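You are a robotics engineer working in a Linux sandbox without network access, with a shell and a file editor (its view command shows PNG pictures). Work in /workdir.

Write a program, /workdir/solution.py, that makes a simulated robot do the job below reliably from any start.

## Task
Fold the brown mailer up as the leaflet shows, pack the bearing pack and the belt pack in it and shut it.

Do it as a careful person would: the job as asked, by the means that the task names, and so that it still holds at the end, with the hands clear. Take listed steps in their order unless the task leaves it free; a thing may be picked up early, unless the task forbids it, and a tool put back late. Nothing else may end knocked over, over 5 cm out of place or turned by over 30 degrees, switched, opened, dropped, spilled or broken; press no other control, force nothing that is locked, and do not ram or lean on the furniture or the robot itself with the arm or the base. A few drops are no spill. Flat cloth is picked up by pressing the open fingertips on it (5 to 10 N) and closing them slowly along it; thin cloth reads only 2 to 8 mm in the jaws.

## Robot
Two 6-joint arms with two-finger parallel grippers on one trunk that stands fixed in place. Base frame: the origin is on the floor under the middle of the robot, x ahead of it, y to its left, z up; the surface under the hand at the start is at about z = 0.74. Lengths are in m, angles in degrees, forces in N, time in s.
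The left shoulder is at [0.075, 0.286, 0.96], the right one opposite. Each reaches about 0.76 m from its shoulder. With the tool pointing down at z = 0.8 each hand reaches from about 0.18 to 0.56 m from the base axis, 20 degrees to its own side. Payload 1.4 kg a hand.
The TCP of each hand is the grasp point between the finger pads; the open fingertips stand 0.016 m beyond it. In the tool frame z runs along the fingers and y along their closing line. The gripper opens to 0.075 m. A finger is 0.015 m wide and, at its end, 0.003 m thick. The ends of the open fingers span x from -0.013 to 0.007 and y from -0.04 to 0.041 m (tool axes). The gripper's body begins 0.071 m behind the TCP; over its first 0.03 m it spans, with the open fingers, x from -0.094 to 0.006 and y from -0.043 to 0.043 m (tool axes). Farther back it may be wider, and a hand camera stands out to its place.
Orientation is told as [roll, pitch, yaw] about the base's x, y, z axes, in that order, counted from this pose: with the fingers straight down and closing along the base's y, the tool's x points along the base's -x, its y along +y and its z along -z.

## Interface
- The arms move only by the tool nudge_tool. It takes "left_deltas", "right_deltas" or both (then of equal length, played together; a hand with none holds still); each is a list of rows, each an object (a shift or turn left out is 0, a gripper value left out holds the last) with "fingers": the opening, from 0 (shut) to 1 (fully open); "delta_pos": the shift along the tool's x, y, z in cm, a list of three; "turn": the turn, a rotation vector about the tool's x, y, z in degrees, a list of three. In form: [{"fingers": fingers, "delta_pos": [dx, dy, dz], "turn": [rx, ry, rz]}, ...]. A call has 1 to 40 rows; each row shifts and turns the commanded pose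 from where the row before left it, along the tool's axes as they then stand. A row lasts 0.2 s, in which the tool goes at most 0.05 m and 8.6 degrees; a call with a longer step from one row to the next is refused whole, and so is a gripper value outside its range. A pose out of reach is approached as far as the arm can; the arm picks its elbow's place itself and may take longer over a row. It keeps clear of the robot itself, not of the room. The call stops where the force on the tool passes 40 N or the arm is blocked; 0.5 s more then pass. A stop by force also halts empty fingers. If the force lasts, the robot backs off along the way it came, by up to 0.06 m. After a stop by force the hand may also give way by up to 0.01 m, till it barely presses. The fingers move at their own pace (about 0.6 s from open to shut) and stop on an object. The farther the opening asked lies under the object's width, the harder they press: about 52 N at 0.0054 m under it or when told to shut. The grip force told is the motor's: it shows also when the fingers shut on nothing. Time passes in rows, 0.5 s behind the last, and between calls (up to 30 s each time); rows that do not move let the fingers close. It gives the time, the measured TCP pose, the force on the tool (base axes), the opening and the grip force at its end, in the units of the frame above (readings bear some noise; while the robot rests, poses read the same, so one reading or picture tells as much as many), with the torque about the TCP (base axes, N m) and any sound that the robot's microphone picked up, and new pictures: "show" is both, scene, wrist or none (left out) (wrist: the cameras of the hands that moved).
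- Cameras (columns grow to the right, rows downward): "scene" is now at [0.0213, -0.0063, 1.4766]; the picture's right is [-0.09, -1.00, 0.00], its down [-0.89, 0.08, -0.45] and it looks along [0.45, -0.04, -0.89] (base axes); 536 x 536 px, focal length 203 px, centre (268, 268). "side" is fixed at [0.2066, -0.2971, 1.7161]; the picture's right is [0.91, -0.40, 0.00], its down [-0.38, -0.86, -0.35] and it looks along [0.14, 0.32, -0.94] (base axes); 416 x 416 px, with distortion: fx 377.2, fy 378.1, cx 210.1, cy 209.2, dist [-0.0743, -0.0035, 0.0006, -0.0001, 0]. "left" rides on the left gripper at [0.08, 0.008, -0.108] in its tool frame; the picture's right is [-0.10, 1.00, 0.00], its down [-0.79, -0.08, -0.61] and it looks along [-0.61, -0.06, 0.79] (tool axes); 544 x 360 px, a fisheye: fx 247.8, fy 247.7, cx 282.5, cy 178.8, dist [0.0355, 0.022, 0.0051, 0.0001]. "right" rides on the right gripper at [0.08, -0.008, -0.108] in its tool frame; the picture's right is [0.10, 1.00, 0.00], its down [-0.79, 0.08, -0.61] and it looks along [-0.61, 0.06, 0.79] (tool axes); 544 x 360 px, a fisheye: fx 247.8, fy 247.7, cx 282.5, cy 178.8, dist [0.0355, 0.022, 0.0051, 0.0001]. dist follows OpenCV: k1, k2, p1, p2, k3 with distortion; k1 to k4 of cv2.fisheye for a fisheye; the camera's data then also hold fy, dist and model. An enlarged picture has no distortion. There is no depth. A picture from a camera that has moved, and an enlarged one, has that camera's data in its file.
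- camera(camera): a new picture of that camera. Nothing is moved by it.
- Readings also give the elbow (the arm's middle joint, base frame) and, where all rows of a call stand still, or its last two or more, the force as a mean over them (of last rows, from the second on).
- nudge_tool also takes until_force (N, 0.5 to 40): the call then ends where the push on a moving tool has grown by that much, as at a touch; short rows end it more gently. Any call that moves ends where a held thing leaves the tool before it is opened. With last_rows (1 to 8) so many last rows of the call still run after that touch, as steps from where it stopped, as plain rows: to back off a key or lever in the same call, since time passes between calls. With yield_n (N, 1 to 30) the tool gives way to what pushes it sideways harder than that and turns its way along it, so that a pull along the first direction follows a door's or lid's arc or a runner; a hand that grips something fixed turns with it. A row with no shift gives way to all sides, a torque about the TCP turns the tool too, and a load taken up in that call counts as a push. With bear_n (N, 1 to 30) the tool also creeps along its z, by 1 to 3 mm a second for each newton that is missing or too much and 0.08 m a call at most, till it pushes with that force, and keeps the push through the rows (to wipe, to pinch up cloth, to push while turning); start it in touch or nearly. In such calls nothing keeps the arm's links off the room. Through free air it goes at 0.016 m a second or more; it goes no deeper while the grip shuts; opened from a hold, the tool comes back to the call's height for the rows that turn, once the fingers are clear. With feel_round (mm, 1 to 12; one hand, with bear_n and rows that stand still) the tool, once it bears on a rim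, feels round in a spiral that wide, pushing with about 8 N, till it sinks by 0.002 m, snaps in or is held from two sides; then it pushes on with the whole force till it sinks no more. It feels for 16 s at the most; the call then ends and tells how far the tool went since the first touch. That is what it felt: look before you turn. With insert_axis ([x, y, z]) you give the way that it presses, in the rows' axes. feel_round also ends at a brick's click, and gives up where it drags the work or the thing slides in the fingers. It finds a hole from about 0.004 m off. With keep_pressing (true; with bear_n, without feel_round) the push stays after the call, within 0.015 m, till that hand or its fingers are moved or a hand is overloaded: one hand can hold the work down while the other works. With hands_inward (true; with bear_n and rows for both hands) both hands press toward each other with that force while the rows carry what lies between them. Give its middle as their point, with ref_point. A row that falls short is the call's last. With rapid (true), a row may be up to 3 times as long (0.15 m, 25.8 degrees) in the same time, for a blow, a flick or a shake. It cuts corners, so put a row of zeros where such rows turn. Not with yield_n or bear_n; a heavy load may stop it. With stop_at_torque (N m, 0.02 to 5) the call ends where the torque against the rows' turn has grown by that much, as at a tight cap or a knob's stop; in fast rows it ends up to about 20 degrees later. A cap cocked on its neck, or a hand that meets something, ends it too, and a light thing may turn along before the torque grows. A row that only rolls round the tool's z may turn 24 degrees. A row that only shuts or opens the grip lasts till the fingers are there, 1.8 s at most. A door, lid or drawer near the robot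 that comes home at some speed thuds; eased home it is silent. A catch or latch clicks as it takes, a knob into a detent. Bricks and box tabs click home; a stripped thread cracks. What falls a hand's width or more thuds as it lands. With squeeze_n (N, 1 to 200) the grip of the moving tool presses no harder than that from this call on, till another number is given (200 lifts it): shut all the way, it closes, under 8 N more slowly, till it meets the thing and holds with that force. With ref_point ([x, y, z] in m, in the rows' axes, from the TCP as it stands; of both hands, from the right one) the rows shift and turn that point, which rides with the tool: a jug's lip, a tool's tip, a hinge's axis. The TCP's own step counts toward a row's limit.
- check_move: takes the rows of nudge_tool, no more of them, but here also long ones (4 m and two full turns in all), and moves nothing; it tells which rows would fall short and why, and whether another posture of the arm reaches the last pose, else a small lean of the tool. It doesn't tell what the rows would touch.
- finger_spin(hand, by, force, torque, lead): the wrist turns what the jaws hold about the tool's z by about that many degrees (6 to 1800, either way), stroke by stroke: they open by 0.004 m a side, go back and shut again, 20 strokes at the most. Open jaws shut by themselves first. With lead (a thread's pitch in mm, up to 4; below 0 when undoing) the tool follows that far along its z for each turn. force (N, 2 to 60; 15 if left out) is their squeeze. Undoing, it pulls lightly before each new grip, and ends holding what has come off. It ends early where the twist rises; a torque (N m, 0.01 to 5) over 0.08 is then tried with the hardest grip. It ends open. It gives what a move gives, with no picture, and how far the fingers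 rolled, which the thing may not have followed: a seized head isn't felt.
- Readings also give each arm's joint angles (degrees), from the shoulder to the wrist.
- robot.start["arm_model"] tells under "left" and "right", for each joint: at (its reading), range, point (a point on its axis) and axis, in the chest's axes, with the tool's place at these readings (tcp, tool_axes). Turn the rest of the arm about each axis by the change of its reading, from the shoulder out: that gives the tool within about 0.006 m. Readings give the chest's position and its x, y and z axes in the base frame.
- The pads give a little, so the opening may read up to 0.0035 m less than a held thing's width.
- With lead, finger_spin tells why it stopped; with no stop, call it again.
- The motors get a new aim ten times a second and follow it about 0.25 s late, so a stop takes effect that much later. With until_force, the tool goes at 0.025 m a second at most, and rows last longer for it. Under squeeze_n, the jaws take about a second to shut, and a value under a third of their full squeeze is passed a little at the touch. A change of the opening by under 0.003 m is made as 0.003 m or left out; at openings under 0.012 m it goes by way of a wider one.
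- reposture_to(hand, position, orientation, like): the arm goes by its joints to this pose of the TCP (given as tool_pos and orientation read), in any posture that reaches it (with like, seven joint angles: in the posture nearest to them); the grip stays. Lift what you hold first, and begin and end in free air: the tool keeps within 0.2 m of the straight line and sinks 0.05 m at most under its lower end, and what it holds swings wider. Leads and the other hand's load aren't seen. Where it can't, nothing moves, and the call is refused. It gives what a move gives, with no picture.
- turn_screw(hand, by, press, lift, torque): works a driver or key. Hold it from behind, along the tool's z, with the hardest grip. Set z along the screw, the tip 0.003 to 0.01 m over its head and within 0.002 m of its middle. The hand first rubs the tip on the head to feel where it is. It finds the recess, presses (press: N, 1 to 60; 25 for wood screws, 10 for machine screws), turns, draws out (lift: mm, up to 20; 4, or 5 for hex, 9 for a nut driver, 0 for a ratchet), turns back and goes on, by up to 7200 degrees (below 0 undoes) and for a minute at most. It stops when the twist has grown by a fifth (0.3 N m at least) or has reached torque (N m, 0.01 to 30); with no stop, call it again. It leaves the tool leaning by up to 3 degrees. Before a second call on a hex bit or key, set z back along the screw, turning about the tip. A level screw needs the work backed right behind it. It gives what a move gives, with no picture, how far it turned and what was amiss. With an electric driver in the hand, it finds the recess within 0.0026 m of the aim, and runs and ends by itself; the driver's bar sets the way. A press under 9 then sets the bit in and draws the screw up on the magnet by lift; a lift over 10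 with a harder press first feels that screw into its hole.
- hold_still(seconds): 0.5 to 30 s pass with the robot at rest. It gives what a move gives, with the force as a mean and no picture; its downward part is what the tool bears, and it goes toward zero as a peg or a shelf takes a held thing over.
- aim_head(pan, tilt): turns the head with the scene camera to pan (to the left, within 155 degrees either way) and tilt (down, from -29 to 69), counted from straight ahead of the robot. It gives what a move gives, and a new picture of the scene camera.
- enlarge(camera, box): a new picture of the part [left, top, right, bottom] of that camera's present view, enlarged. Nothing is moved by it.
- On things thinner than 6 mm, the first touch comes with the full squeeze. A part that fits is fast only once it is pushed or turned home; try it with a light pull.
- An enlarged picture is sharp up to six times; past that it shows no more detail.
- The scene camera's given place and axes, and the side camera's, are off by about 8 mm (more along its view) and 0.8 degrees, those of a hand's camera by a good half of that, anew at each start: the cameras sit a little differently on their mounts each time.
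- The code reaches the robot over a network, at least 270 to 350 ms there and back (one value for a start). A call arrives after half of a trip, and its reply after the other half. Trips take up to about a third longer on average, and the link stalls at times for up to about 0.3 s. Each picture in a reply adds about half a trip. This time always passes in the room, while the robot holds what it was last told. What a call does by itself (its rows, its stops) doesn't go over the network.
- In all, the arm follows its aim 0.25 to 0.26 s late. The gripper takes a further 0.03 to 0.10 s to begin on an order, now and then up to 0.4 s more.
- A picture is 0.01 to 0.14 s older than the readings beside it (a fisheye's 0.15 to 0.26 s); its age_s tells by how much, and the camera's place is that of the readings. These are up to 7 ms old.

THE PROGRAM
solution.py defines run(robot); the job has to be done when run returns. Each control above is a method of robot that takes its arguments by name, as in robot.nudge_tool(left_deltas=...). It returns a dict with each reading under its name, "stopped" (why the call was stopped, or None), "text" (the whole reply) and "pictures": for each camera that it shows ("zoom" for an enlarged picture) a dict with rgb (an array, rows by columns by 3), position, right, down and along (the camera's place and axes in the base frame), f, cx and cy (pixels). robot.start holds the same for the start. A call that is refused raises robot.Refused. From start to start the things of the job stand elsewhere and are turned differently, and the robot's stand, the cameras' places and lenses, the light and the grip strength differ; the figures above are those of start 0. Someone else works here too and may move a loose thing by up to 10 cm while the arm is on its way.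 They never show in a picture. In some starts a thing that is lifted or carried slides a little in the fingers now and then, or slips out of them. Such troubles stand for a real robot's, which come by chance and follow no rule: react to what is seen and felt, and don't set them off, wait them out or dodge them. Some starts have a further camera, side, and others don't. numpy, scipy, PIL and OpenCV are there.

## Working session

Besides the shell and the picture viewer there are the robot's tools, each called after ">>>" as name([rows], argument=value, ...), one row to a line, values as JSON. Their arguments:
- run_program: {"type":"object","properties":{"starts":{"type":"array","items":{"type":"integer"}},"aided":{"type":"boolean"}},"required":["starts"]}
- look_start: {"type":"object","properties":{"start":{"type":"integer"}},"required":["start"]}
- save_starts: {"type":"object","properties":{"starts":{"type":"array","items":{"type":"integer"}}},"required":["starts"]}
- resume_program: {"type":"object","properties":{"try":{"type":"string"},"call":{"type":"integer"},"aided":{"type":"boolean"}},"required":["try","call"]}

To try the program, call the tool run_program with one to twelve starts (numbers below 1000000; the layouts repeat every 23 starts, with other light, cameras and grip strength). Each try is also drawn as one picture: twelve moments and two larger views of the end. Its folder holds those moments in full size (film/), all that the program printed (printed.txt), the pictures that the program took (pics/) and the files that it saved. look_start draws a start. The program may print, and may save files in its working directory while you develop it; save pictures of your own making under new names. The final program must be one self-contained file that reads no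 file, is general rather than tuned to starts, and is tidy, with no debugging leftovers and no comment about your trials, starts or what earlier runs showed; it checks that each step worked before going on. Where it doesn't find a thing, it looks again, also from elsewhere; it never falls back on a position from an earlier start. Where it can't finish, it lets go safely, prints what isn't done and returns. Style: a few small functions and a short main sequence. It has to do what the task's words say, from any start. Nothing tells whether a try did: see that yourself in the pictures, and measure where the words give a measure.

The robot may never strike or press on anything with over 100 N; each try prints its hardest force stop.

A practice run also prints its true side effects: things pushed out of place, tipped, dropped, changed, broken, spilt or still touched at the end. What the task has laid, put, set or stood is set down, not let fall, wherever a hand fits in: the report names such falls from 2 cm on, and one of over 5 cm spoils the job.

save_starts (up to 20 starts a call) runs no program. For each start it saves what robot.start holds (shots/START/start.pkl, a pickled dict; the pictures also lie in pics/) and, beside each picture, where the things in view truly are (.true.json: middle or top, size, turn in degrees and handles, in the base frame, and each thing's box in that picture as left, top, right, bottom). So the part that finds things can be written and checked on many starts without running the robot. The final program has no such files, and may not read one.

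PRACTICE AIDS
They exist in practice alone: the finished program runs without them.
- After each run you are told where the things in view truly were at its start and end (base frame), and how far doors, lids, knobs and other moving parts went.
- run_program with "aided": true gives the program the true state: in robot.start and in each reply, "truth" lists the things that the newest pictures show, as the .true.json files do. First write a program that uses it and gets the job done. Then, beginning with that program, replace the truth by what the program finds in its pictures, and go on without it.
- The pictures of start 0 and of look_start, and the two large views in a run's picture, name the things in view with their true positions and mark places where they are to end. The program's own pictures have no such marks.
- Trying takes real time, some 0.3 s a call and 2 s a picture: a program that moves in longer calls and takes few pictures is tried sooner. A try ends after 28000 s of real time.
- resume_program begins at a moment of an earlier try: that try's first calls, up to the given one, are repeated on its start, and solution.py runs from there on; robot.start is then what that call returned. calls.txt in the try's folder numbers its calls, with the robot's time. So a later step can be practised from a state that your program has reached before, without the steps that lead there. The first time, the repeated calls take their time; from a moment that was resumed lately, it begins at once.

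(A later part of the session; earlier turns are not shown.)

>>> run_program(starts=[21,13,7], aided=true)

```text
start 21: the program ran to its end; ended at 49 s after 27 calls; force stops 0; side effects: none; picture: runs/017_start21/film.png
truly, at the start (base frame, m): brown mailer middle [0.459, 0.015, 0.741], turned -99.0 degrees; bearing pack middle [0.484, 0.314, 0.748], turned -34.0 degrees; brown mailer inside top [0.463, 0.014, 0.743], turned -99.0 degrees; belt pack middle [0.551, -0.329, 0.748], turned 99.0 degrees; brown mailer left front ear middle [0.398, 0.134, 0.741], turned to -0.0 degrees (shut 90.0, open 0.0); brown mailer front wall middle [0.379, 0.028, 0.741], turned to 0.0 degrees (shut 90.0, open 0.0); brown mailer right front ear middle [0.363, -0.079, 0.741], turned to -0.0 degrees (shut 90.0, open 0.0); brown mailer left outer wall middle [0.478, 0.131, 0.741], turned to -0.0 degrees (shut 90.0, open 0.0); brown mailer left wall top middle [0.484, 0.163, 0.741], turned to 0.0 degrees (shut 90.0, open 0.0); brown mailer left inner wall middle [0.489, 0.194, 0.741], turned to 0.0 degrees (shut 90.0, open 0.0); brown mailer right wall top middle [0.435, -0.133, 0.741], turned to 0.0 degrees (shut 90.0, open 0.0); brown mailer right inner wall middle [0.43, -0.165, 0.741], turned to 0.0 degrees (shut 90.0, open 0.0); brown mailer right outer wall middle [0.44, -0.101, 0.741], turned to -0.0 degrees (shut 90.0, open 0.0); brown mailer left back ear middle [0.556, 0.108, 0.741], turned to 0.0 degrees (shut 90.0, open 0.0); brown mailer right back ear middle [0.521, -0.105, 0.741], turned to 0.0 degrees (shut 90.0, open 0.0); brown mailer back wall middle [0.54, 0.002, 0.741], turned to -0.0 degrees (shut 90.0, open 0.0)
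truly, at the end (base frame, m): brown mailer middle [0.459, 0.015, 0.741], turned -99.0 degrees; bearing pack middle [0.484, 0.314, 0.748], turned -34.0 degrees; brown mailer inside top [0.463, 0.014, 0.743], turned -99.0 degrees; belt pack middle [0.551, -0.329, 0.748], turned 99.0 degrees; brown mailer left front ear middle [0.398, 0.134, 0.741], turned to -0.0 degrees (shut 90.0, open 0.0); brown mailer right inner wall middle [0.43, -0.165, 0.741], turned to 0.0 degrees (shut 90.0, open 0.0); brown mailer right front ear middle [0.363, -0.079, 0.741], turned to -0.0 degrees (shut 90.0, open 0.0); brown mailer right wall top middle [0.435, -0.133, 0.741], turned to 0.0 degrees (shut 90.0, open 0.0); silicone sock middle [0.423, 0.498, 0.75], turned -90.0 degrees; brown mailer left inner wall middle [0.489, 0.194, 0.741], turned to 0.0 degrees (shut 90.0, open 0.0); brown mailer left wall top middle [0.484, 0.163, 0.741], turned to 0.0 degrees (shut 90.0, open 0.0); brown mailer right outer wall middle [0.44, -0.101, 0.741], turned to -0.0 degrees (shut 90.0, open 0.0); brown mailer left outer wall middle [0.478, 0.131, 0.741], turned to -0.0 degrees (shut 90.0, open 0.0); brown mailer front wall middle [0.379, 0.028, 0.741], turned to 0.0 degrees (shut 90.0, open 0.0); brown mailer right back ear middle [0.521, -0.105, 0.741], turned to 0.0 degrees (shut 90.0, open 0.0); brown mailer left back ear middle [0.556, 0.108, 0.741], turned to 0.0 degrees (shut 90.0, open 0.0)
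truly, parts that move: brown mailer left front ear turns from 90 (shut) to 0 (open) degrees: -0 at the start, -0 to -0 on the way, -0 at the end; brown mailer front wall turns from 90 (shut) to 0 (open) degrees: 0 at the start, 0 to 0 on the way, 0 at the end; brown mailer right front ear turns from 90 (shut) to 0 (open) degrees: -0 at the start, -0 to -0 on the way, -0 at the end; brown mailer left outer wall turns from 90 (shut) to 0 (open) degrees: -0 at the start, -0 to -0 on the way, -0 at the end; brown mailer left wall top turns from 90 (shut) to 0 (open) degrees: 0 at the start, 0 to 0 on the way, 0 at the end; brown mailer left inner wall turns from 90 (shut) to 0 (open) degrees: 0 at the start, 0 to 0 on the way, 0 at the end; brown mailer right wall top turns from 90 (shut) to 0 (open) degrees: 0 at the start, 0 to 0 on the way, 0 at the end; brown mailer right inner wall turns from 90 (shut) to 0 (open) degrees: 0 at the start, 0 to 0 on the way, 0 at the end

start 13: the program ran to its end; ended at 53 s after 27 calls; force stops 0; side effects: none; picture: runs/017_start13/film.png
truly, at the start (base frame, m): brown mailer middle [0.376, -0.375, 0.741], turned -149.0 degrees; bearing pack middle [0.556, -0.075, 0.748], turned -106.0 degrees; brown mailer inside top [0.378, -0.379, 0.743], turned -149.0 degrees; belt pack middle [0.14, -0.555, 0.748], turned -167.0 degrees; brown mailer right inner wall middle [0.22, -0.468, 0.741], turned to 0.0 degrees (shut 90.0, open 0.0); brown mailer right wall top middle [0.247, -0.452, 0.741], turned to 0.0 degrees (shut 90.0, open 0.0); brown mailer right outer wall middle [0.275, -0.435, 0.741], turned to -0.0 degrees (shut 90.0, open 0.0); brown mailer right back ear middle [0.325, -0.499, 0.741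], turned to 0.0 degrees (shut 90.0, open 0.0); brown mailer right front ear middle [0.242, -0.362, 0.741], turned to -0.0 degrees (shut 90.0, open 0.0); brown mailer right lid wing middle [0.375, -0.564, 0.741], turned to 0.0 degrees (shut 90.0, open 0.0); brown mailer back wall middle [0.418, -0.445, 0.741], turned to -0.0 degrees (shut 90.0, open 0.0); brown mailer front wall middle [0.334, -0.305, 0.741], turned to 0.0 degrees (shut 90.0, open 0.0); brown mailer lid middle [0.459, -0.514, 0.741], turned to -0.0 degrees (shut 90.0, open 0.0); brown mailer tuck flap middle [0.498, -0.579, 0.741], turned to -0.0 degrees (shut 90.0, open 0.0)
truly, at the end (base frame, m): brown mailer middle [0.376, -0.375, 0.741], turned -149.0 degrees; bearing pack middle [0.556, -0.075, 0.748], turned -106.0 degrees; brown mailer inside top [0.378, -0.379, 0.743], turned -149.0 degrees; belt pack middle [0.14, -0.555, 0.748], turned -167.0 degrees; brown mailer right front ear middle [0.242, -0.362, 0.741], turned to -0.0 degrees (shut 90.0, open 0.0); brown mailer front wall middle [0.334, -0.305, 0.741], turned to 0.0 degrees (shut 90.0, open 0.0); brown mailer right outer wall middle [0.275, -0.435, 0.741], turned to -0.0 degrees (shut 90.0, open 0.0); brown mailer right wall top middle [0.247, -0.452, 0.741], turned to 0.0 degrees (shut 90.0, open 0.0); brown mailer right inner wall middle [0.22, -0.468, 0.741], turned to 0.0 degrees (shut 90.0, open 0.0); brown mailer left front ear middle [0.428, -0.251, 0.741], turned to -0.0 degrees (shut 90.0, open 0.0); brown mailer right back ear middle [0.325, -0.499, 0.741], turned to 0.0 degrees (shut 90.0, open 0.0); brown mailer back wall middle [0.418, -0.445, 0.741], turned to -0.0 degrees (shut 90.0, open 0.0); brown mailer left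 outer wall middle [0.477, -0.315, 0.741], turned to -0.0 degrees (shut 90.0, open 0.0); brown mailer left wall top middle [0.505, -0.298, 0.741], turned to 0.0 degrees (shut 90.0, open 0.0); brown mailer left back ear middle [0.51, -0.389, 0.741], turned to 0.0 degrees (shut 90.0, open 0.0); brown mailer right lid wing middle [0.375, -0.564, 0.741], turned to 0.0 degrees (shut 90.0, open 0.0)
truly, parts that move: brown mailer right inner wall turns from 90 (shut) to 0 (open) degrees: 0 at the start, 0 to 0 on the way, 0 at the end; brown mailer right wall top turns from 90 (shut) to 0 (open) degrees: 0 at the start, 0 to 0 on the way, 0 at the end; brown mailer right outer wall turns from 90 (shut) to 0 (open) degrees: -0 at the start, -0 to -0 on the way, -0 at the end; brown mailer right back ear turns from 90 (shut) to 0 (open) degrees: 0 at the start, 0 to 0 on the way, 0 at the end; brown mailer right front ear turns from 90 (shut) to 0 (open) degrees: -0 at the start, -0 to -0 on the way, -0 at the end; brown mailer right lid wing turns from 90 (shut) to 0 (open) degrees: 0 at the start, 0 to 0 on the way, 0 at the end; brown mailer back wall turns from 90 (shut) to 0 (open) degrees: -0 at the start, -0 to -0 on the way, -0 at the end; brown mailer front wall turns from 90 (shut) to 0 (open) degrees: 0 at the start, 0 to 0 on the way, 0 at the end

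start 7: the program ran to its end; ended at 54 s after 31 calls; force stops 0; side effects: none; picture: runs/017_start7/film.png
truly, at the start (base frame, m): brown mailer middle [0.447, -0.163, 0.741], turned 14.0 degrees; bearing pack middle [0.36, 0.166, 0.748], turned -154.0 degrees; brown mailer inside top [0.446, -0.159, 0.743], turned 14.0 degrees; belt pack middle [0.377, -0.353, 0.748], turned 61.0 degrees; brown mailer left lid wing middle [0.312, -0.03, 0.741], turned to 0.0 degrees (shut 90.0, open 0.0); brown mailer left wall top middle [0.302, -0.2, 0.741], turned to 0.0 degrees (shut 90.0, open 0.0); brown mailer left outer wall middle [0.333, -0.192, 0.741], turned to -0.0 degrees (shut 90.0, open 0.0); brown mailer left front ear middle [0.362, -0.267, 0.741], turned to -0.0 degrees (shut 90.0, open 0.0); brown mailer left inner wall middle [0.271, -0.207, 0.741], turned to 0.0 degrees (shut 90.0, open 0.0); brown mailer tuck flap middle [0.389, 0.067, 0.741], turned to -0.0 degrees (shut 90.0, open 0.0); brown mailer left back ear middle [0.323, -0.112, 0.741], turned to 0.0 degrees (shut 90.0, open 0.0); brown mailer lid middle [0.408, -0.006, 0.741], turned to -0.0 degrees (shut 90.0, open 0.0); brown mailer front wall middle [0.467, -0.242, 0.741], turned to 0.0 degrees (shut 90.0, open 0.0); brown mailer back wall middle [0.427, -0.084, 0.741], turned to -0.0 degrees (shut 90.0, open 0.0); brown mailer right lid wing middle [0.503, 0.018, 0.741], turned to 0.0 degrees (shut 90.0, open 0.0); brown mailer right back ear middle [0.532, -0.059, 0.741], turned to 0.0 degrees (shut 90.0, open 0.0)
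truly, at the end (base frame, m): brown mailer middle [0.447, -0.163, 0.741], turned 14.0 degrees; bearing pack middle [0.36, 0.166, 0.748], turned -154.0 degrees; brown mailer inside top [0.446, -0.159, 0.743], turned 14.0 degrees; belt pack middle [0.377, -0.353, 0.748], turned 61.0 degrees; brown mailer left inner wall middle [0.271, -0.207, 0.741], turned to 0.0 degrees (shut 90.0, open 0.0); brown mailer left wall top middle [0.302, -0.2, 0.741], turned to 0.0 degrees (shut 90.0, open 0.0); brown mailer left front ear middle [0.362, -0.267, 0.741], turned to -0.0 degrees (shut 90.0, open 0.0); brown mailer left outer wall middle [0.333, -0.192, 0.741], turned to -0.0 degrees (shut 90.0, open 0.0); silicone sock middle [0.323, 0.448, 0.75], turned -90.0 degrees; brown mailer left back ear middle [0.323, -0.112, 0.741], turned to 0.0 degrees (shut 90.0, open 0.0); brown mailer front wall middle [0.467, -0.242, 0.741], turned to 0.0 degrees (shut 90.0, open 0.0); brown mailer left lid wing middle [0.312, -0.03, 0.741], turned to 0.0 degrees (shut 90.0, open 0.0); brown mailer tuck flap middle [0.389, 0.067, 0.741], turned to -0.0 degrees (shut 90.0, open 0.0); brown mailer back wall middle [0.427, -0.084, 0.741], turned to -0.0 degrees (shut 90.0, open 0.0); brown mailer lid middle [0.408, -0.006, 0.741], turned to -0.0 degrees (shut 90.0, open 0.0); scrap tray middle [0.563, 0.318, 0.751], turned -90.0 degrees
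truly, parts that move: brown mailer left lid wing turns from 90 (shut) to 0 (open) degrees: 0 at the start, 0 to 0 on the way, 0 at the end; brown mailer left wall top turns from 90 (shut) to 0 (open) degrees: 0 at the start, 0 to 0 on the way, 0 at the end; brown mailer left outer wall turns from 90 (shut) to 0 (open) degrees: -0 at the start, -0 to -0 on the way, -0 at the end; brown mailer left front ear turns from 90 (shut) to 0 (open) degrees: -0 at the start, -0 to -0 on the way, -0 at the end; brown mailer left inner wall turns from 90 (shut) to 0 (open) degrees: 0 at the start, 0 to 0 on the way, 0 at the end; brown mailer tuck flap turns from 90 (shut) to 0 (open) degrees: -0 at the start, -0 to -0 on the way, -0 at the end; brown mailer left back ear turns from 90 (shut) to 0 (open) degrees: 0 at the start, 0 to 0 on the way, 0 at the end; brown mailer lid turns from 90 (shut) to 0 (open) degrees: -0 at the start, -0 to -0 on the way, -0 at the end
```

```bash
cd /workdir; for r in $(ls -d runs/* | tail -3); do echo $r; cat $r/log.txt | cut -c1-230; done
```

```text
runs/017_start13
  [3] TRUE [0.376, -0.375, 0.741] -59.0 tilt 0 
  [4] TRUE [0.376, -0.375, 0.741] -59.0 tilt 0 
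[ 373.9 -386.1  740.3] 300.3604815642646
5 8s r aim [ 49.  -5. 140.] err [ 1.3 -1.  -2.9] F [ 3. -5. -1.] o 75.0
  [6] TRUE [0.376, -0.375, 0.741] -59.0 tilt 0 
7 12s r aim [114.  23. 120.] err [ 1.6  0.4 -2. ] F [-1. -0.  3.] o 75.0
  [8] TRUE [0.376, -0.375, 0.741] -59.0 tilt 0 
9 16s r aim [ 74.  53. 110.] err [1.  0.9 1.7] F [ 0.  6. -1.] o 75.0
  [10] TRUE [0.376, -0.375, 0.741] -59.0 tilt 0 
11 20s r aim [ 53. -26. 120.] err [ 1.1 -2.2 -2. ] F [ 5. -4. -1.] o 75.0
  [12] TRUE [0.376, -0.375, 0.741] -59.0 tilt 0 
13 23s r aim [ 33. -26. 130.] err [-0.7  0.7  2.2] F [-4.  4.  1.] o 75.0
  [14] TRUE [0.376, -0.375, 0.741] -59.0 tilt 0 
15 27s r aim [  89. -151.  189.] err [ 1.  -2.4  0.7] F [ 0.  1. -4.] o 75.0
6 [ 377.3 -381.4  740.8] 300.65184425363867 [ 1.4  2.9 -1.9 -0.6  0.   0.3] [-0.3  0.7 -0.3 -0.3  0.3 -1.  -0.3 -0.7 -0.6  0.  -1.  -0.3  6.9  0.5  2.7  0.2 -0.3 -0.1]
16 31s l aim [ -45. -370.  140.] err [ 4.  -2.9 -1.6] F [ -1. -10.  -2.] o 75.0
  [17] TRUE [0.376, -0.375, 0.741] -59.0 tilt 0 
18 35s l aim [-111. -379.  120.] err [-1.4 -1.6 -3. ] F [-5.  7. -1.] o 75.0
  [19] TRUE [0.376, -0.375, 0.741] -59.0 tilt 0 
20 39s l aim [ -95. -331.  110.] err [-2.2 -1.4 -3.1] F [-2.  7. -1.] o 75.0
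  [21] TRUE [0.376, -0.375, 0.741] -59.0 tilt 0 
22 42s l aim [ -33. -386.  120.] err [-0.7 -0.8 -2. ] F [-3. -9. -2.] o 75.0
  [23] TRUE [0.376, -0.375, 0.741] -59.0 tilt 0 
24 46s l aim [ -17. -375.  130.] err [-0.5  0.8  0.1] F [2. 7. 2.] o 75.0
  [25] TRUE [0.376, -0.375, 0.741] -59.0 tilt 0 
26 50s l aim [-216. -664.  189.] err [0.8 2.1 1.5] F [-3.  4.  1.] o 75.0
11 [ 371.9 -337.5  762. ] 307.1419623838673 [-34.2   8.5  21.3  -0.7   0.3   6.6] [  4.   -4.6   6.6   1.1  -5.4  18.   20.2 -10.3 -36.   -4.   -9.   -4.   57.   -5.2  -1.8  -7.2  -3.5  -0.4]
[0.41, 0.46, 0.54, 0.5, 0.47, 0.47, 6.99, 6.95, 6.41, 11.86, 4.86]
  [27] TRUE [0.376, -0.375, 0.741] -59.0 tilt 0 
== checkpoint cal call 27 t 50
runs/017_start21
  [3] TRUE [0.459, 0.015, 0.741] -9.0 tilt 0 
  [4] TRUE [0.459, 0.015, 0.741] -9.0 tilt 0 
[462.6  17.1 740.8] 351.6996760899217
5 8s r aim [117. -71. 140.] err [-4.8 -1.8 -2.7] F [ 6. -6. -2.] o 74.9
  [6] TRUE [0.459, 0.015, 0.741] -9.0 tilt 0 
7 11s r aim [173. -32. 120.] err [ 3.8 -1.1 -3.7] F [-0.  7. -2.] o 74.9
  [8] TRUE [0.459, 0.015, 0.741] -9.0 tilt 0 
9 15s r aim [132.  -4. 110.] err [ 2.   0.7 -2.7] F [-3.  7. -0.] o 74.9
  [10] TRUE [0.459, 0.015, 0.741] -9.0 tilt 0 
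11 18s r aim [116. -85. 120.] err [ 0.6 -0.6 -0.5] F [ 8. -4. -1.] o 74.9
  [12] TRUE [0.459, 0.015, 0.741] -9.0 tilt 0 
13 22s r aim [ 96. -87. 130.] err [ 0.6  1.  -0.2] F [-5.  6.  1.] o 74.9
  [14] TRUE [0.459, 0.015, 0.741] -9.0 tilt 0 
15 26s r aim [ 347. -182.  189.] err [-2.7 -0.4  2.1] F [-2.  3.  3.] o 74.9
6 [459.2  19.2 740.4] 351.5490453120992 [-3.5  2.9 -8.  -0.9 -0.8 -0.1] [-0.   0.7 -0.4 -0.4 -1.9 -3.   0.9 -0.8  0.5  0.3 -0.4 -0.  -2.6  2.  -0.6  0.2  0.1 -0.2]
16 29s l aim [-67. -88. 140.] err [-1.  -1.8 -4.5] F [-4. -7. -2.] o 74.9
  [17] TRUE [0.459, 0.015, 0.741] -9.0 tilt 0 
18 33s l aim [-133.  -73.  120.] err [-1.7 -2.4 -2.1] F [-1.  9. -0.] o 74.9
  [19] TRUE [0.459, 0.015, 0.741] -9.0 tilt 0 
20 37s l aim [-103.  -33.  110.] err [-2.5 -3.2 -2.7] F [-1.  9.  0.] o 74.9
  [21] TRUE [0.459, 0.015, 0.741] -9.0 tilt 0 
22 40s l aim [ -62. -105.  120.] err [ 0.6  0.1 -1.9] F [-7. -7. -1.] o 74.9
  [23] TRUE [0.459, 0.015, 0.741] -9.0 tilt 0 
24 44s l aim [ -43. -100.  130.] err [-0.6 -1.5  0.9] F [4. 7. 0.] o 74.9
  [25] TRUE [0.459, 0.015, 0.741] -9.0 tilt 0 
26 48s l aim [-244. -270.  190.] err [ 3.1 -0.4  1.8] F [2. 5. 1.] o 74.9
11 [456.4  20.  739.9] 351.69731858674345 [-6.2  2.8 -8.3 -0.9 -0.8  0. ] [-0.6  1.   0.4  1.6 -0.6 -0.1  2.4  0.2  0.7 -0.4 -0.7  0.6 -3.3 -1.8  2.4  0.2 -0.3  0.1]
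[0.35, 0.54, 0.44, 0.54, 0.41, 0.35, 0.38, 0.4, 0.32, 0.32, 0.4]
  [27] TRUE [0.459, 0.015, 0.741] -9.0 tilt 0 
== checkpoint cal call 27 t 48
runs/017_start7
  [3] TRUE [0.447, -0.163, 0.741] 104.0 tilt 0 
  [4] TRUE [0.447, -0.163, 0.741] 104.0 tilt 0 
  [5] TRUE [0.447, -0.163, 0.741] 104.0 tilt 0 
  [6] TRUE [0.447, -0.163, 0.741] 104.0 tilt 0 
  [7] TRUE [0.447, -0.163, 0.741] 104.0 tilt 0 
  [8] TRUE [0.447, -0.163, 0.741] 104.0 tilt 0 
[ 437.5 -160.   739.7] 104.29071388630575
9 13s r aim [-97.  18. 140.] err [-2.6 -1.  -3.4] F [-7. -0. -1.] o 75.0
  [10] TRUE [0.447, -0.163, 0.741] 104.0 tilt 0 
11 16s r aim [-102.  -49.  121.] err [-1.7 -1.4 -1.9] F [2. 0. 3.] o 75.0
  [12] TRUE [0.447, -0.163, 0.741] 104.0 tilt 0 
13 20s r aim [-57. -27. 111.] err [-0.4 -0.4  0.5] F [ 7. -3. -0.] o 75.0
  [14] TRUE [0.447, -0.163, 0.741] 104.0 tilt 0 
15 24s r aim [-118.   28.  121.] err [-1.5  0.4 -1. ] F [-7. -5. -1.] o 75.0
  [16] TRUE [0.447, -0.163, 0.741] 104.0 tilt 0 
17 27s r aim [-109.   45.  131.] err [ 0.4 -0.4  1. ] F [7. 2. 1.] o 75.0
  [18] TRUE [0.447, -0.163, 0.741] 104.0 tilt 0 
19 30s r aim [-244.  -83.  191.] err [-0.   1.1  1.3] F [ 0.  2. -4.] o 75.0
6 [ 440.5 -163.4  739.5] 104.34833593951625 [ 3.2 -3.6  2.7  0.4  1.1  0. ] [ 0.   0.5  0.9  0.1  1.  -1.4 -0.8  0.9  0.2  0.4 -0.9  0.   3.3 -2.1 -3.1  0.1  0.   0. ]
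20 34s l aim [-76. 208. 140.] err [-2.  -1.9 -1.1] F [-5.  8. -2.] o 75.0
  [21] TRUE [0.447, -0.163, 0.741] 104.0 tilt 0 
22 37s l aim [-24. 250. 119.] err [ 0.   1.6 -3.2] F [ 7. -4. -2.] o 75.0
  [23] TRUE [0.447, -0.163, 0.741] 104.0 tilt 0 
24 41s l aim [-13. 201. 109.] err [ 2.2  2.4 -2.2] F [ 6. -5. -0.] o 75.0
  [25] TRUE [0.447, -0.163, 0.741] 104.0 tilt 0 
26 45s l aim [-94. 214. 119.] err [-0.3  1.2 -0.5] F [-3.  9. -2.] o 75.0
  [27] TRUE [0.447, -0.163, 0.741] 104.0 tilt 0 
28 48s l aim [-102.  196.  129.] err [ 1.5  1.1 -0.5] F [ 3. -7.  0.] o 75.0
  [29] TRUE [0.447, -0.163, 0.741] 104.0 tilt 0 
30 52s l aim [-92. 501. 189.] err [-0.4 -2.2  0.7] F [ 3. -4.  2.] o 75.0
11 [ 444.  -164.   739.8] 103.87588229475392 [ 7.3 -1.2  2.7  0.5  1.1 -0.4] [ 0.4  0.9  0.1 -1.   1.5 -4.9 -3.2 -2.7 -0.2 -0.5 -0.5 -0.4 -5.  -2.1 11.7 -0.1  0.   0.3]
[0.55, 0.51, 0.54, 0.37, 0.38, 0.44, 0.38, 0.38, 0.4, 0.35, 0.47]
  [31] TRUE [0.447, -0.163, 0.741] 104.0 tilt 0 
== checkpoint cal call 31 t 52
```

```bash
cd /workdir; ls; ls src dev runs
```

```text
dev
pics
runs
shots
solution.py
src
start0
dev:
e1.py
e2.py
e3.py
e4.py
hook.py
kin.py
lib0.py
lib1.py
mk.py
model.py
sheet.py
x.py

runs:
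003_start4
004_start6
005_start20
006_start21
007_start18
007_start21
008_start21
009_start21
010_start21
011_start21
012_start21
013_start21
014_start21
015_start6
016_start6
017_start13
017_start21
017_start7

src:
10_base.py
20_arm.py
30_vision.py
40_cell.py
50_setup.py
```

```bash
cd /workdir; cat src/10_base.py src/20_arm.py
```

```text
"""Folds the brown mailer as its leaflet shows, packs the two packs and shuts the lid.

Lengths are in mm, angles in degrees, forces in N.  The box frame has its origin on the table under the
middle of the box's floor, X to the box's right, Y toward its lid and Z up.  A side is +1 (right) or -1 (left).
"""
import copy
import re
from collections import namedtuple

import cv2
import numpy as np
from scipy.ndimage import map_coordinates
from scipy.optimize import least_squares
from scipy.spatial.transform import Rotation

X, Y, Z = np.eye(3)
RIGHT, LEFT = 1, -1
SIDES = (RIGHT, LEFT)


class Failed(Exception):
    """A step that could not be done."""


def vec(*values):
    return np.array(values, float)


def unit(v):
    return v / np.maximum(np.linalg.norm(v, axis=-1, keepdims=True), 1e-9)


def spin(rotation_vector):
    return cv2.Rodrigues(np.radians(np.asarray(rotation_vector, float)))[0]


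def spin_of(matrix):
    return Rotation.from_matrix(matrix).as_rotvec(degrees=True)


def sin(angle):
    return np.sin(np.radians(angle))


def cos(angle):
    return np.cos(np.radians(angle))


def bearing(x, y):
    return np.degrees(np.arctan2(y, x))


def wrap(angle):
    return (angle + 180) % 360 - 180


# ---------------------------------------------------------------- the mailer

CARD = 3.0
Panel = namedtuple('Panel', 'parent hinge axis outline')


def blank_panels():
    """The die line.  A panel is named by its kind, and by its side too if it comes in a pair."""
    def whole(half):
        return np.array(half + [(-x, y) for x, y in half[::-1]], float)

    def strip(x0, y0, x1, y1):
        return [(x0, -y0), (x1, -y1), (x1, y1), (x0, y0)]

    ear = [(85, 54.5), (129.5, 55), (133.4, 58.5), (133, 90.6), (110, 106.5), (85, 107.5)]
    wing = [(77, 113), (82, 113), (89, 116), (103, 126), (115.5, 140), (125.8, 156), (125.7, 188.5), (77, 205.7)]
    inner = [(153.1, 49.5), (208, 46.5), (208, 37), (210.6, 35.5), (210.6, 18.5), (208, 17)]
    panels = {
        'floor': Panel(None, 0 * X, X, whole([(88.2, -52.5), (88.2, 52.5)])),
        'front': Panel('floor', -52.5 * Y, -X, whole([(85, -52.5), (85, -110), (10.5, -110), (7.5, -102.5), (1, -99.5)])),
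        'back': Panel('floor', 52.5 * Y, X, whole([(85, 52.5), (85, 110.5)])),
        'lid': Panel('back', 110.5 * Y, X, whole([(77, 110.5), (77, 212.2)])),
        'tuck': Panel('lid', 212.2 * Y, X, whole([(72.5, 212.2), (72.5, 243), (70, 253), (62, 262), (52, 264.5)]))}
    for side in SIDES:
        for kind, parent, hinge, outline in (
                ('front ear', 'front', 85, [(x, -y) for x, y in ear]),
                ('back ear', 'back', 85, ear),
                ('wing', 'lid', 77, wing),
                ('outer', 'floor', 88.2, strip(88.2, 53.5, 146.3, 53.5)),
                ('rim', ('outer', side), 146.3, strip(146.3, 49.5, 153.1, 49.5)),
                ('inner', ('rim', side), 153.1, inner + [(x, -y) for x, y in inner[::-1]])):
            panels[kind, side] = Panel(parent, side * hinge * X, -side * Y, np.array(outline) * (side, 1.0))
    return panels


def border(outline, spacing=4):
    """Points along an outline and the outward normal at each."""
    turning = np.sign(cv2.contourArea(outline.astype('float32'), True))
    points, normals = [], []
    for a, b in zip(outline, np.roll(outline, -1, 0)):
        count = int(np.linalg.norm(b - a) / spacing)
        points += [[*(a + (b - a) * (i + 0.5) / count), 0] for i in range(count)]
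        normals += [turning * unit(vec(b[1] - a[1], a[0] - b[0], 0))] * count
    return np.array(points), np.array(normals)


def stencil(outline):
    mask = np.zeros((1200, 1200), 'uint8')
    return cv2.fillPoly(mask, [np.round(outline * 2 + 600).astype('int32')], 1).astype(bool)


PANELS = blank_panels()
BORDERS = {name: border(panel.outline) for name, panel in PANELS.items()}
STENCILS = {name: stencil(panel.outline) for name, panel in PANELS.items()}
MIDDLE = vec(0, 45, 0)          # the flat blank's centre of mass


class Box:
    """Where the mailer lies, the direction of its Y, and how far each crease is folded."""

    def __init__(self, origin, heading, folds=None):
        self.origin, self.heading, self.folds = np.array(origin, float), heading, dict(folds or {})
        self.axes = spin((heading - 90) * Z)

    def point(self, local):
        return self.origin + np.asarray(local) @ self.axes.T

    def local(self, point):
        return (np.asarray(point) - self.origin) @ self.axes

    def changed(self, shift=(0, 0, 0), folds=None):
        """A copy, shifted by x, y and a turn, with some folds replaced."""
        return Box(self.origin + (*shift[:2], 0), self.heading + shift[2], {**self.folds, **(folds or {})})

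    def frames(self):
        """For each panel, the map from the die line to its mid-plane in the base frame."""
        frames = {None: (self.axes, self.origin + CARD / 2 * Z)}
        for name, panel in PANELS.items():
            axes, origin = frames[panel.parent]
            fold = spin(panel.axis * self.folds.get(name, 0))
            frames[name] = axes @ fold, origin + axes @ (panel.hinge - fold @ panel.hinge)
        del frames[None]
        return frames

    def edges(self):
        """Points on all panels' borders, their outward normals and their panels' normals."""
        parts = [(BORDERS[name][0] @ axes.T + origin, BORDERS[name][1] @ axes.T, np.tile(axes[:, 2], (len(BORDERS[name][0]), 1)))
                 for name, (axes, origin) in self.frames().items()]
        return [np.vstack(part) for part in zip(*parts)]

    def first_hit(self, eye, points):
        """At what share of the way from the eye to each point the card is met (inf for never)."""
        nearest = np.full(len(points), np.inf)
        for name, (axes, origin) in self.frames().items():
            start, rays = (eye - origin) @ axes, (points - eye) @ axes
            share = -start[2] / (rays[:, 2] + 1e-9)
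            u, v = np.clip((start[:2] + rays[:, :2] * share[:, None]) * 2 + 600.5, 0, 1199).astype(int).T
            nearest = np.where(STENCILS[name][v, u] & (share > 0), np.minimum(nearest, share), nearest)
        return nearest


# ---------------------------------------------------------------- the arms

LIMITS = vec([-148, 173], [-88, 118], [2, 175], [-88, 88], [2, 178], [-118, 118])
UPPER_ARM, FOREARM, FOREARM_BEND, WRIST, HAND, HAND_OFFSET, TIP = 264, 252.3, 13.76, 74, 182.3, 44, 16
MOTOR_GIVE = np.degrees(0.001 / vec(60, 60, 50, 10, 10, 10))    # degrees per N mm; this shows in the readings
WRIST_GIVE = vec(0, 0, 0, 0.0012, 0.0012, 0.0012)               # degrees per N mm; this does not
FRICTION_LAG = vec(0.25, 1.4, 0.95, 0.8, 0.9, 0.82)             # by which each joint trails its command
BACKLASH = 0.1
POINTING_DOWN = np.diag([-1.0, 1.0, -1.0])
NO_FORCE = np.zeros(3)
Way = namedtuple('Way', 'tip tool force grip', defaults=(NO_FORCE, None))


def tool(sail=0, back=0, out=0):
    """The right hand's axes in the box frame.  The fingers' slanted edge (the sail) first points along Y;
    the hand then leans back toward -Y and out toward X, and the whole is turned about Z by `sail`."""
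    return spin(sail * Z) @ spin(out * Y) @ spin(back * X) @ spin(90 * Z) @ POINTING_DOWN


class Arm:
    """Kinematics of one arm, with its errors of build, and the pose that it was last told."""

    def __init__(self, side):
        self.side, self.name = side, 'right' if side == RIGHT else 'left'
        self.shoulder = vec(60, -300 * side, 960)
        self.errors = np.zeros((6, 3))      # six joint zeros, base shift and turn, camera shift and turn
        self.lags = np.array([FRICTION_LAG, -FRICTION_LAG])
        self.lag = np.zeros(6)
        self.as_read = self.joints = self.opening = self.command = self.aim = None

    def forward(self, q):
        """The fingertips' nominal place, the tool's axes, and the joints' levers for a force at a point."""
        out = vec(cos(q[0]), self.side * sin(q[0]), 0)
        across, pitch = np.cross(Z, out), q[1] + q[2] + q[3]

        def link(angle):
            return sin(angle) * out + cos(angle) * Z

        upper = self.shoulder + 20 * out
        elbow = upper + UPPER_ARM * link(q[1])
        fore = elbow + FOREARM * link(q[1] + q[2] - FOREARM_BEND)
        wrist = fore + WRIST * link(pitch)
        yaw_axis = self.side * link(pitch + 90)
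        axes = spin(yaw_axis * (q[4] - 90)) @ np.c_[link(pitch + 90), across, link(pitch)]
        axes = axes @ spin(self.side * q[5] * Z)
        tip = wrist + HAND * axes[:, 2] + HAND_OFFSET * axes[:, 0]
        joint_axes = [self.side * Z, across, across, across, yaw_axis, self.side * axes[:, 2]]
        return tip, axes, lambda point: np.cross(joint_axes, point - np.array([self.shoulder, upper, elbow, fore, wrist, wrist]))

    def inverse(self, tip, axes):
        wrist = tip - HAND * axes[:, 2] - HAND_OFFSET * axes[:, 0] - self.shoulder
        out = unit(wrist * (1, 1, 0))
        pitch = bearing(axes[2, 2], axes[:, 2] @ out) % 360
        yaw = np.degrees(np.arcsin(np.clip(axes[:, 2] @ vec(-out[1], out[0], 0), -1, 1)))
        unrolled = cos(pitch) * out - sin(pitch) * Z
        roll = bearing(unrolled @ axes[:, 0], -unrolled @ axes[:, 1])
        r, z = wrist @ out - 20 - WRIST * sin(pitch), wrist[2] - WRIST * cos(pitch)
        elbow = np.degrees(np.arccos(np.clip((r * r + z * z - UPPER_ARM ** 2 - FOREARM ** 2) / (2 * UPPER_ARM * FOREARM), -1, 1)))
        lift = bearing(z, r) - bearing(UPPER_ARM + FOREARM * cos(elbow), FOREARM * sin(elbow))
        elbow += FOREARM_BEND
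        return vec(self.side * bearing(*out[:2]), lift, elbow, pitch - lift - elbow, 90 - self.side * yaw, self.side * roll)

    def sag(self, q):
        """How far the wrist bends under the hand's weight."""
        tip, axes, levers = self.forward(q)
        return WRIST_GIVE * (levers(tip - axes @ vec(35, 0, 140)) @ (-9.8 * Z))

    def pose(self, q=None, errors=None):
        """Where the fingertips and the tool truly are at these joint readings."""
        q, errors = self.joints if q is None else q, self.errors if errors is None else errors
        tip, axes, _ = self.forward(q + errors[:2].ravel() + self.sag(q))
        tilt = spin(errors[3])
        return self.shoulder + errors[2] + tilt @ (tip - self.shoulder), tilt @ axes

    def solve(self, way):
        tilt = spin(-self.errors[3])
        q = self.inverse(self.shoulder + tilt @ (way.tip - self.shoulder - self.errors[2]), tilt @ way.tool)
        return q - self.errors[:2].ravel() - self.sag(q)

    def margin(self, way):
        """How many degrees the joints have to spare at this pose; a nearly straight elbow counts as a limit."""
        q = self.solve(way)
        return min(np.min(q - LIMITS[:, 0]), np.min(LIMITS[:, 1] - q), (q[2] - FOREARM_BEND - 12) / 2)

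    def read(self, reading):
        axes = Rotation.from_euler('xyz', reading[self.name + '_orientation'], degrees=True).as_matrix() @ POINTING_DOWN
        self.as_read = 1000 * vec(*reading[self.name + '_tool_pos']) + TIP * axes[:, 2], axes
        self.joints = self.inverse(*self.as_read) - BACKLASH * np.sign(self.lag)
        self.opening = 1000 * reading[self.name + '_opening']

    def steps(self, ways, pace):
        """The poses, one for each row, on straight lines through the ways."""
        steps, last = [], self.aim
        for way in ways:
            turn = spin_of(last.tool.T @ way.tool)
            count = int(np.ceil(max(np.linalg.norm(way.tip - last.tip) / pace, np.linalg.norm(turn) / 7,
                                    np.linalg.norm(way.force - last.force) / 4, 1)))
            steps += [Way(last.tip + (way.tip - last.tip) * share, last.tool @ spin(turn * share),
                          last.force + (way.force - last.force) * share, way.grip)
                      for share in np.arange(1, count + 1) / count]
            last = way
        return steps

    def glide(self, way):
        """The poses, one for each row, on a straight line in joint space."""
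        start, end = self.solve(self.aim), self.solve(way)
        poses = [self.pose(start + (end - start) * share) for share in np.linspace(0, 1, 9)]
        count = 1 + int(8 * max(max(np.linalg.norm(b[0] - a[0]) / 44, np.linalg.norm(spin_of(a[1].T @ b[1])) / 7.8)
                                for a, b in zip(poses, poses[1:])))
        return [Way(*self.pose(start + (end - start) * i / count), grip=way.grip) for i in range(1, count)] + [way]

    def rows(self, steps):
        """Rows for the steps, each with the state after it.  The command leads each joint by its friction
        and by what the soft joint gives under the step's force."""
        rows, (point, axes), lag, last = [], self.command, self.lag, self.joints
        for step in steps:
            q = self.solve(step)
            moving = abs(q - last) > 0.12
            lag, last = np.where(moving, np.where(q > last, *self.lags), lag), np.where(moving, q, last)
            tip, _, levers = self.forward(q)
            told = q + lag + (MOTOR_GIVE + WRIST_GIVE) * (levers(tip) @ step.force)
            tip, new_axes, _ = self.forward(np.clip(told, LIMITS[:, 0] + 1, LIMITS[:, 1] - 1))
            shift, turn = (tip - TIP * new_axes[:, 2] - point) @ axes, spin_of(axes.T @ new_axes)
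            share = 1 / max(1, np.linalg.norm(shift) / 49, np.linalg.norm(turn) / 8.5)
            point, axes = point + axes @ shift * share, axes @ spin(turn * share)
            row = {'delta_pos': list(shift * share / 10), 'turn': list(turn * share)}
            rows.append((row if step.grip is None else {**row, 'fingers': step.grip / 75}, ((point, axes), step, lag)))
        return rows

    def learn_lag(self, travel):
        """After a move through free air, notes how far the joints that moved have stayed behind."""
        point, axes = self.command
        behind = self.inverse(point + TIP * axes[:, 2], axes) - self.joints
        self.lags += 0.4 * np.clip(behind - self.lags, -0.6, 0.6) * [travel > 1.5, travel < -1.5]
```

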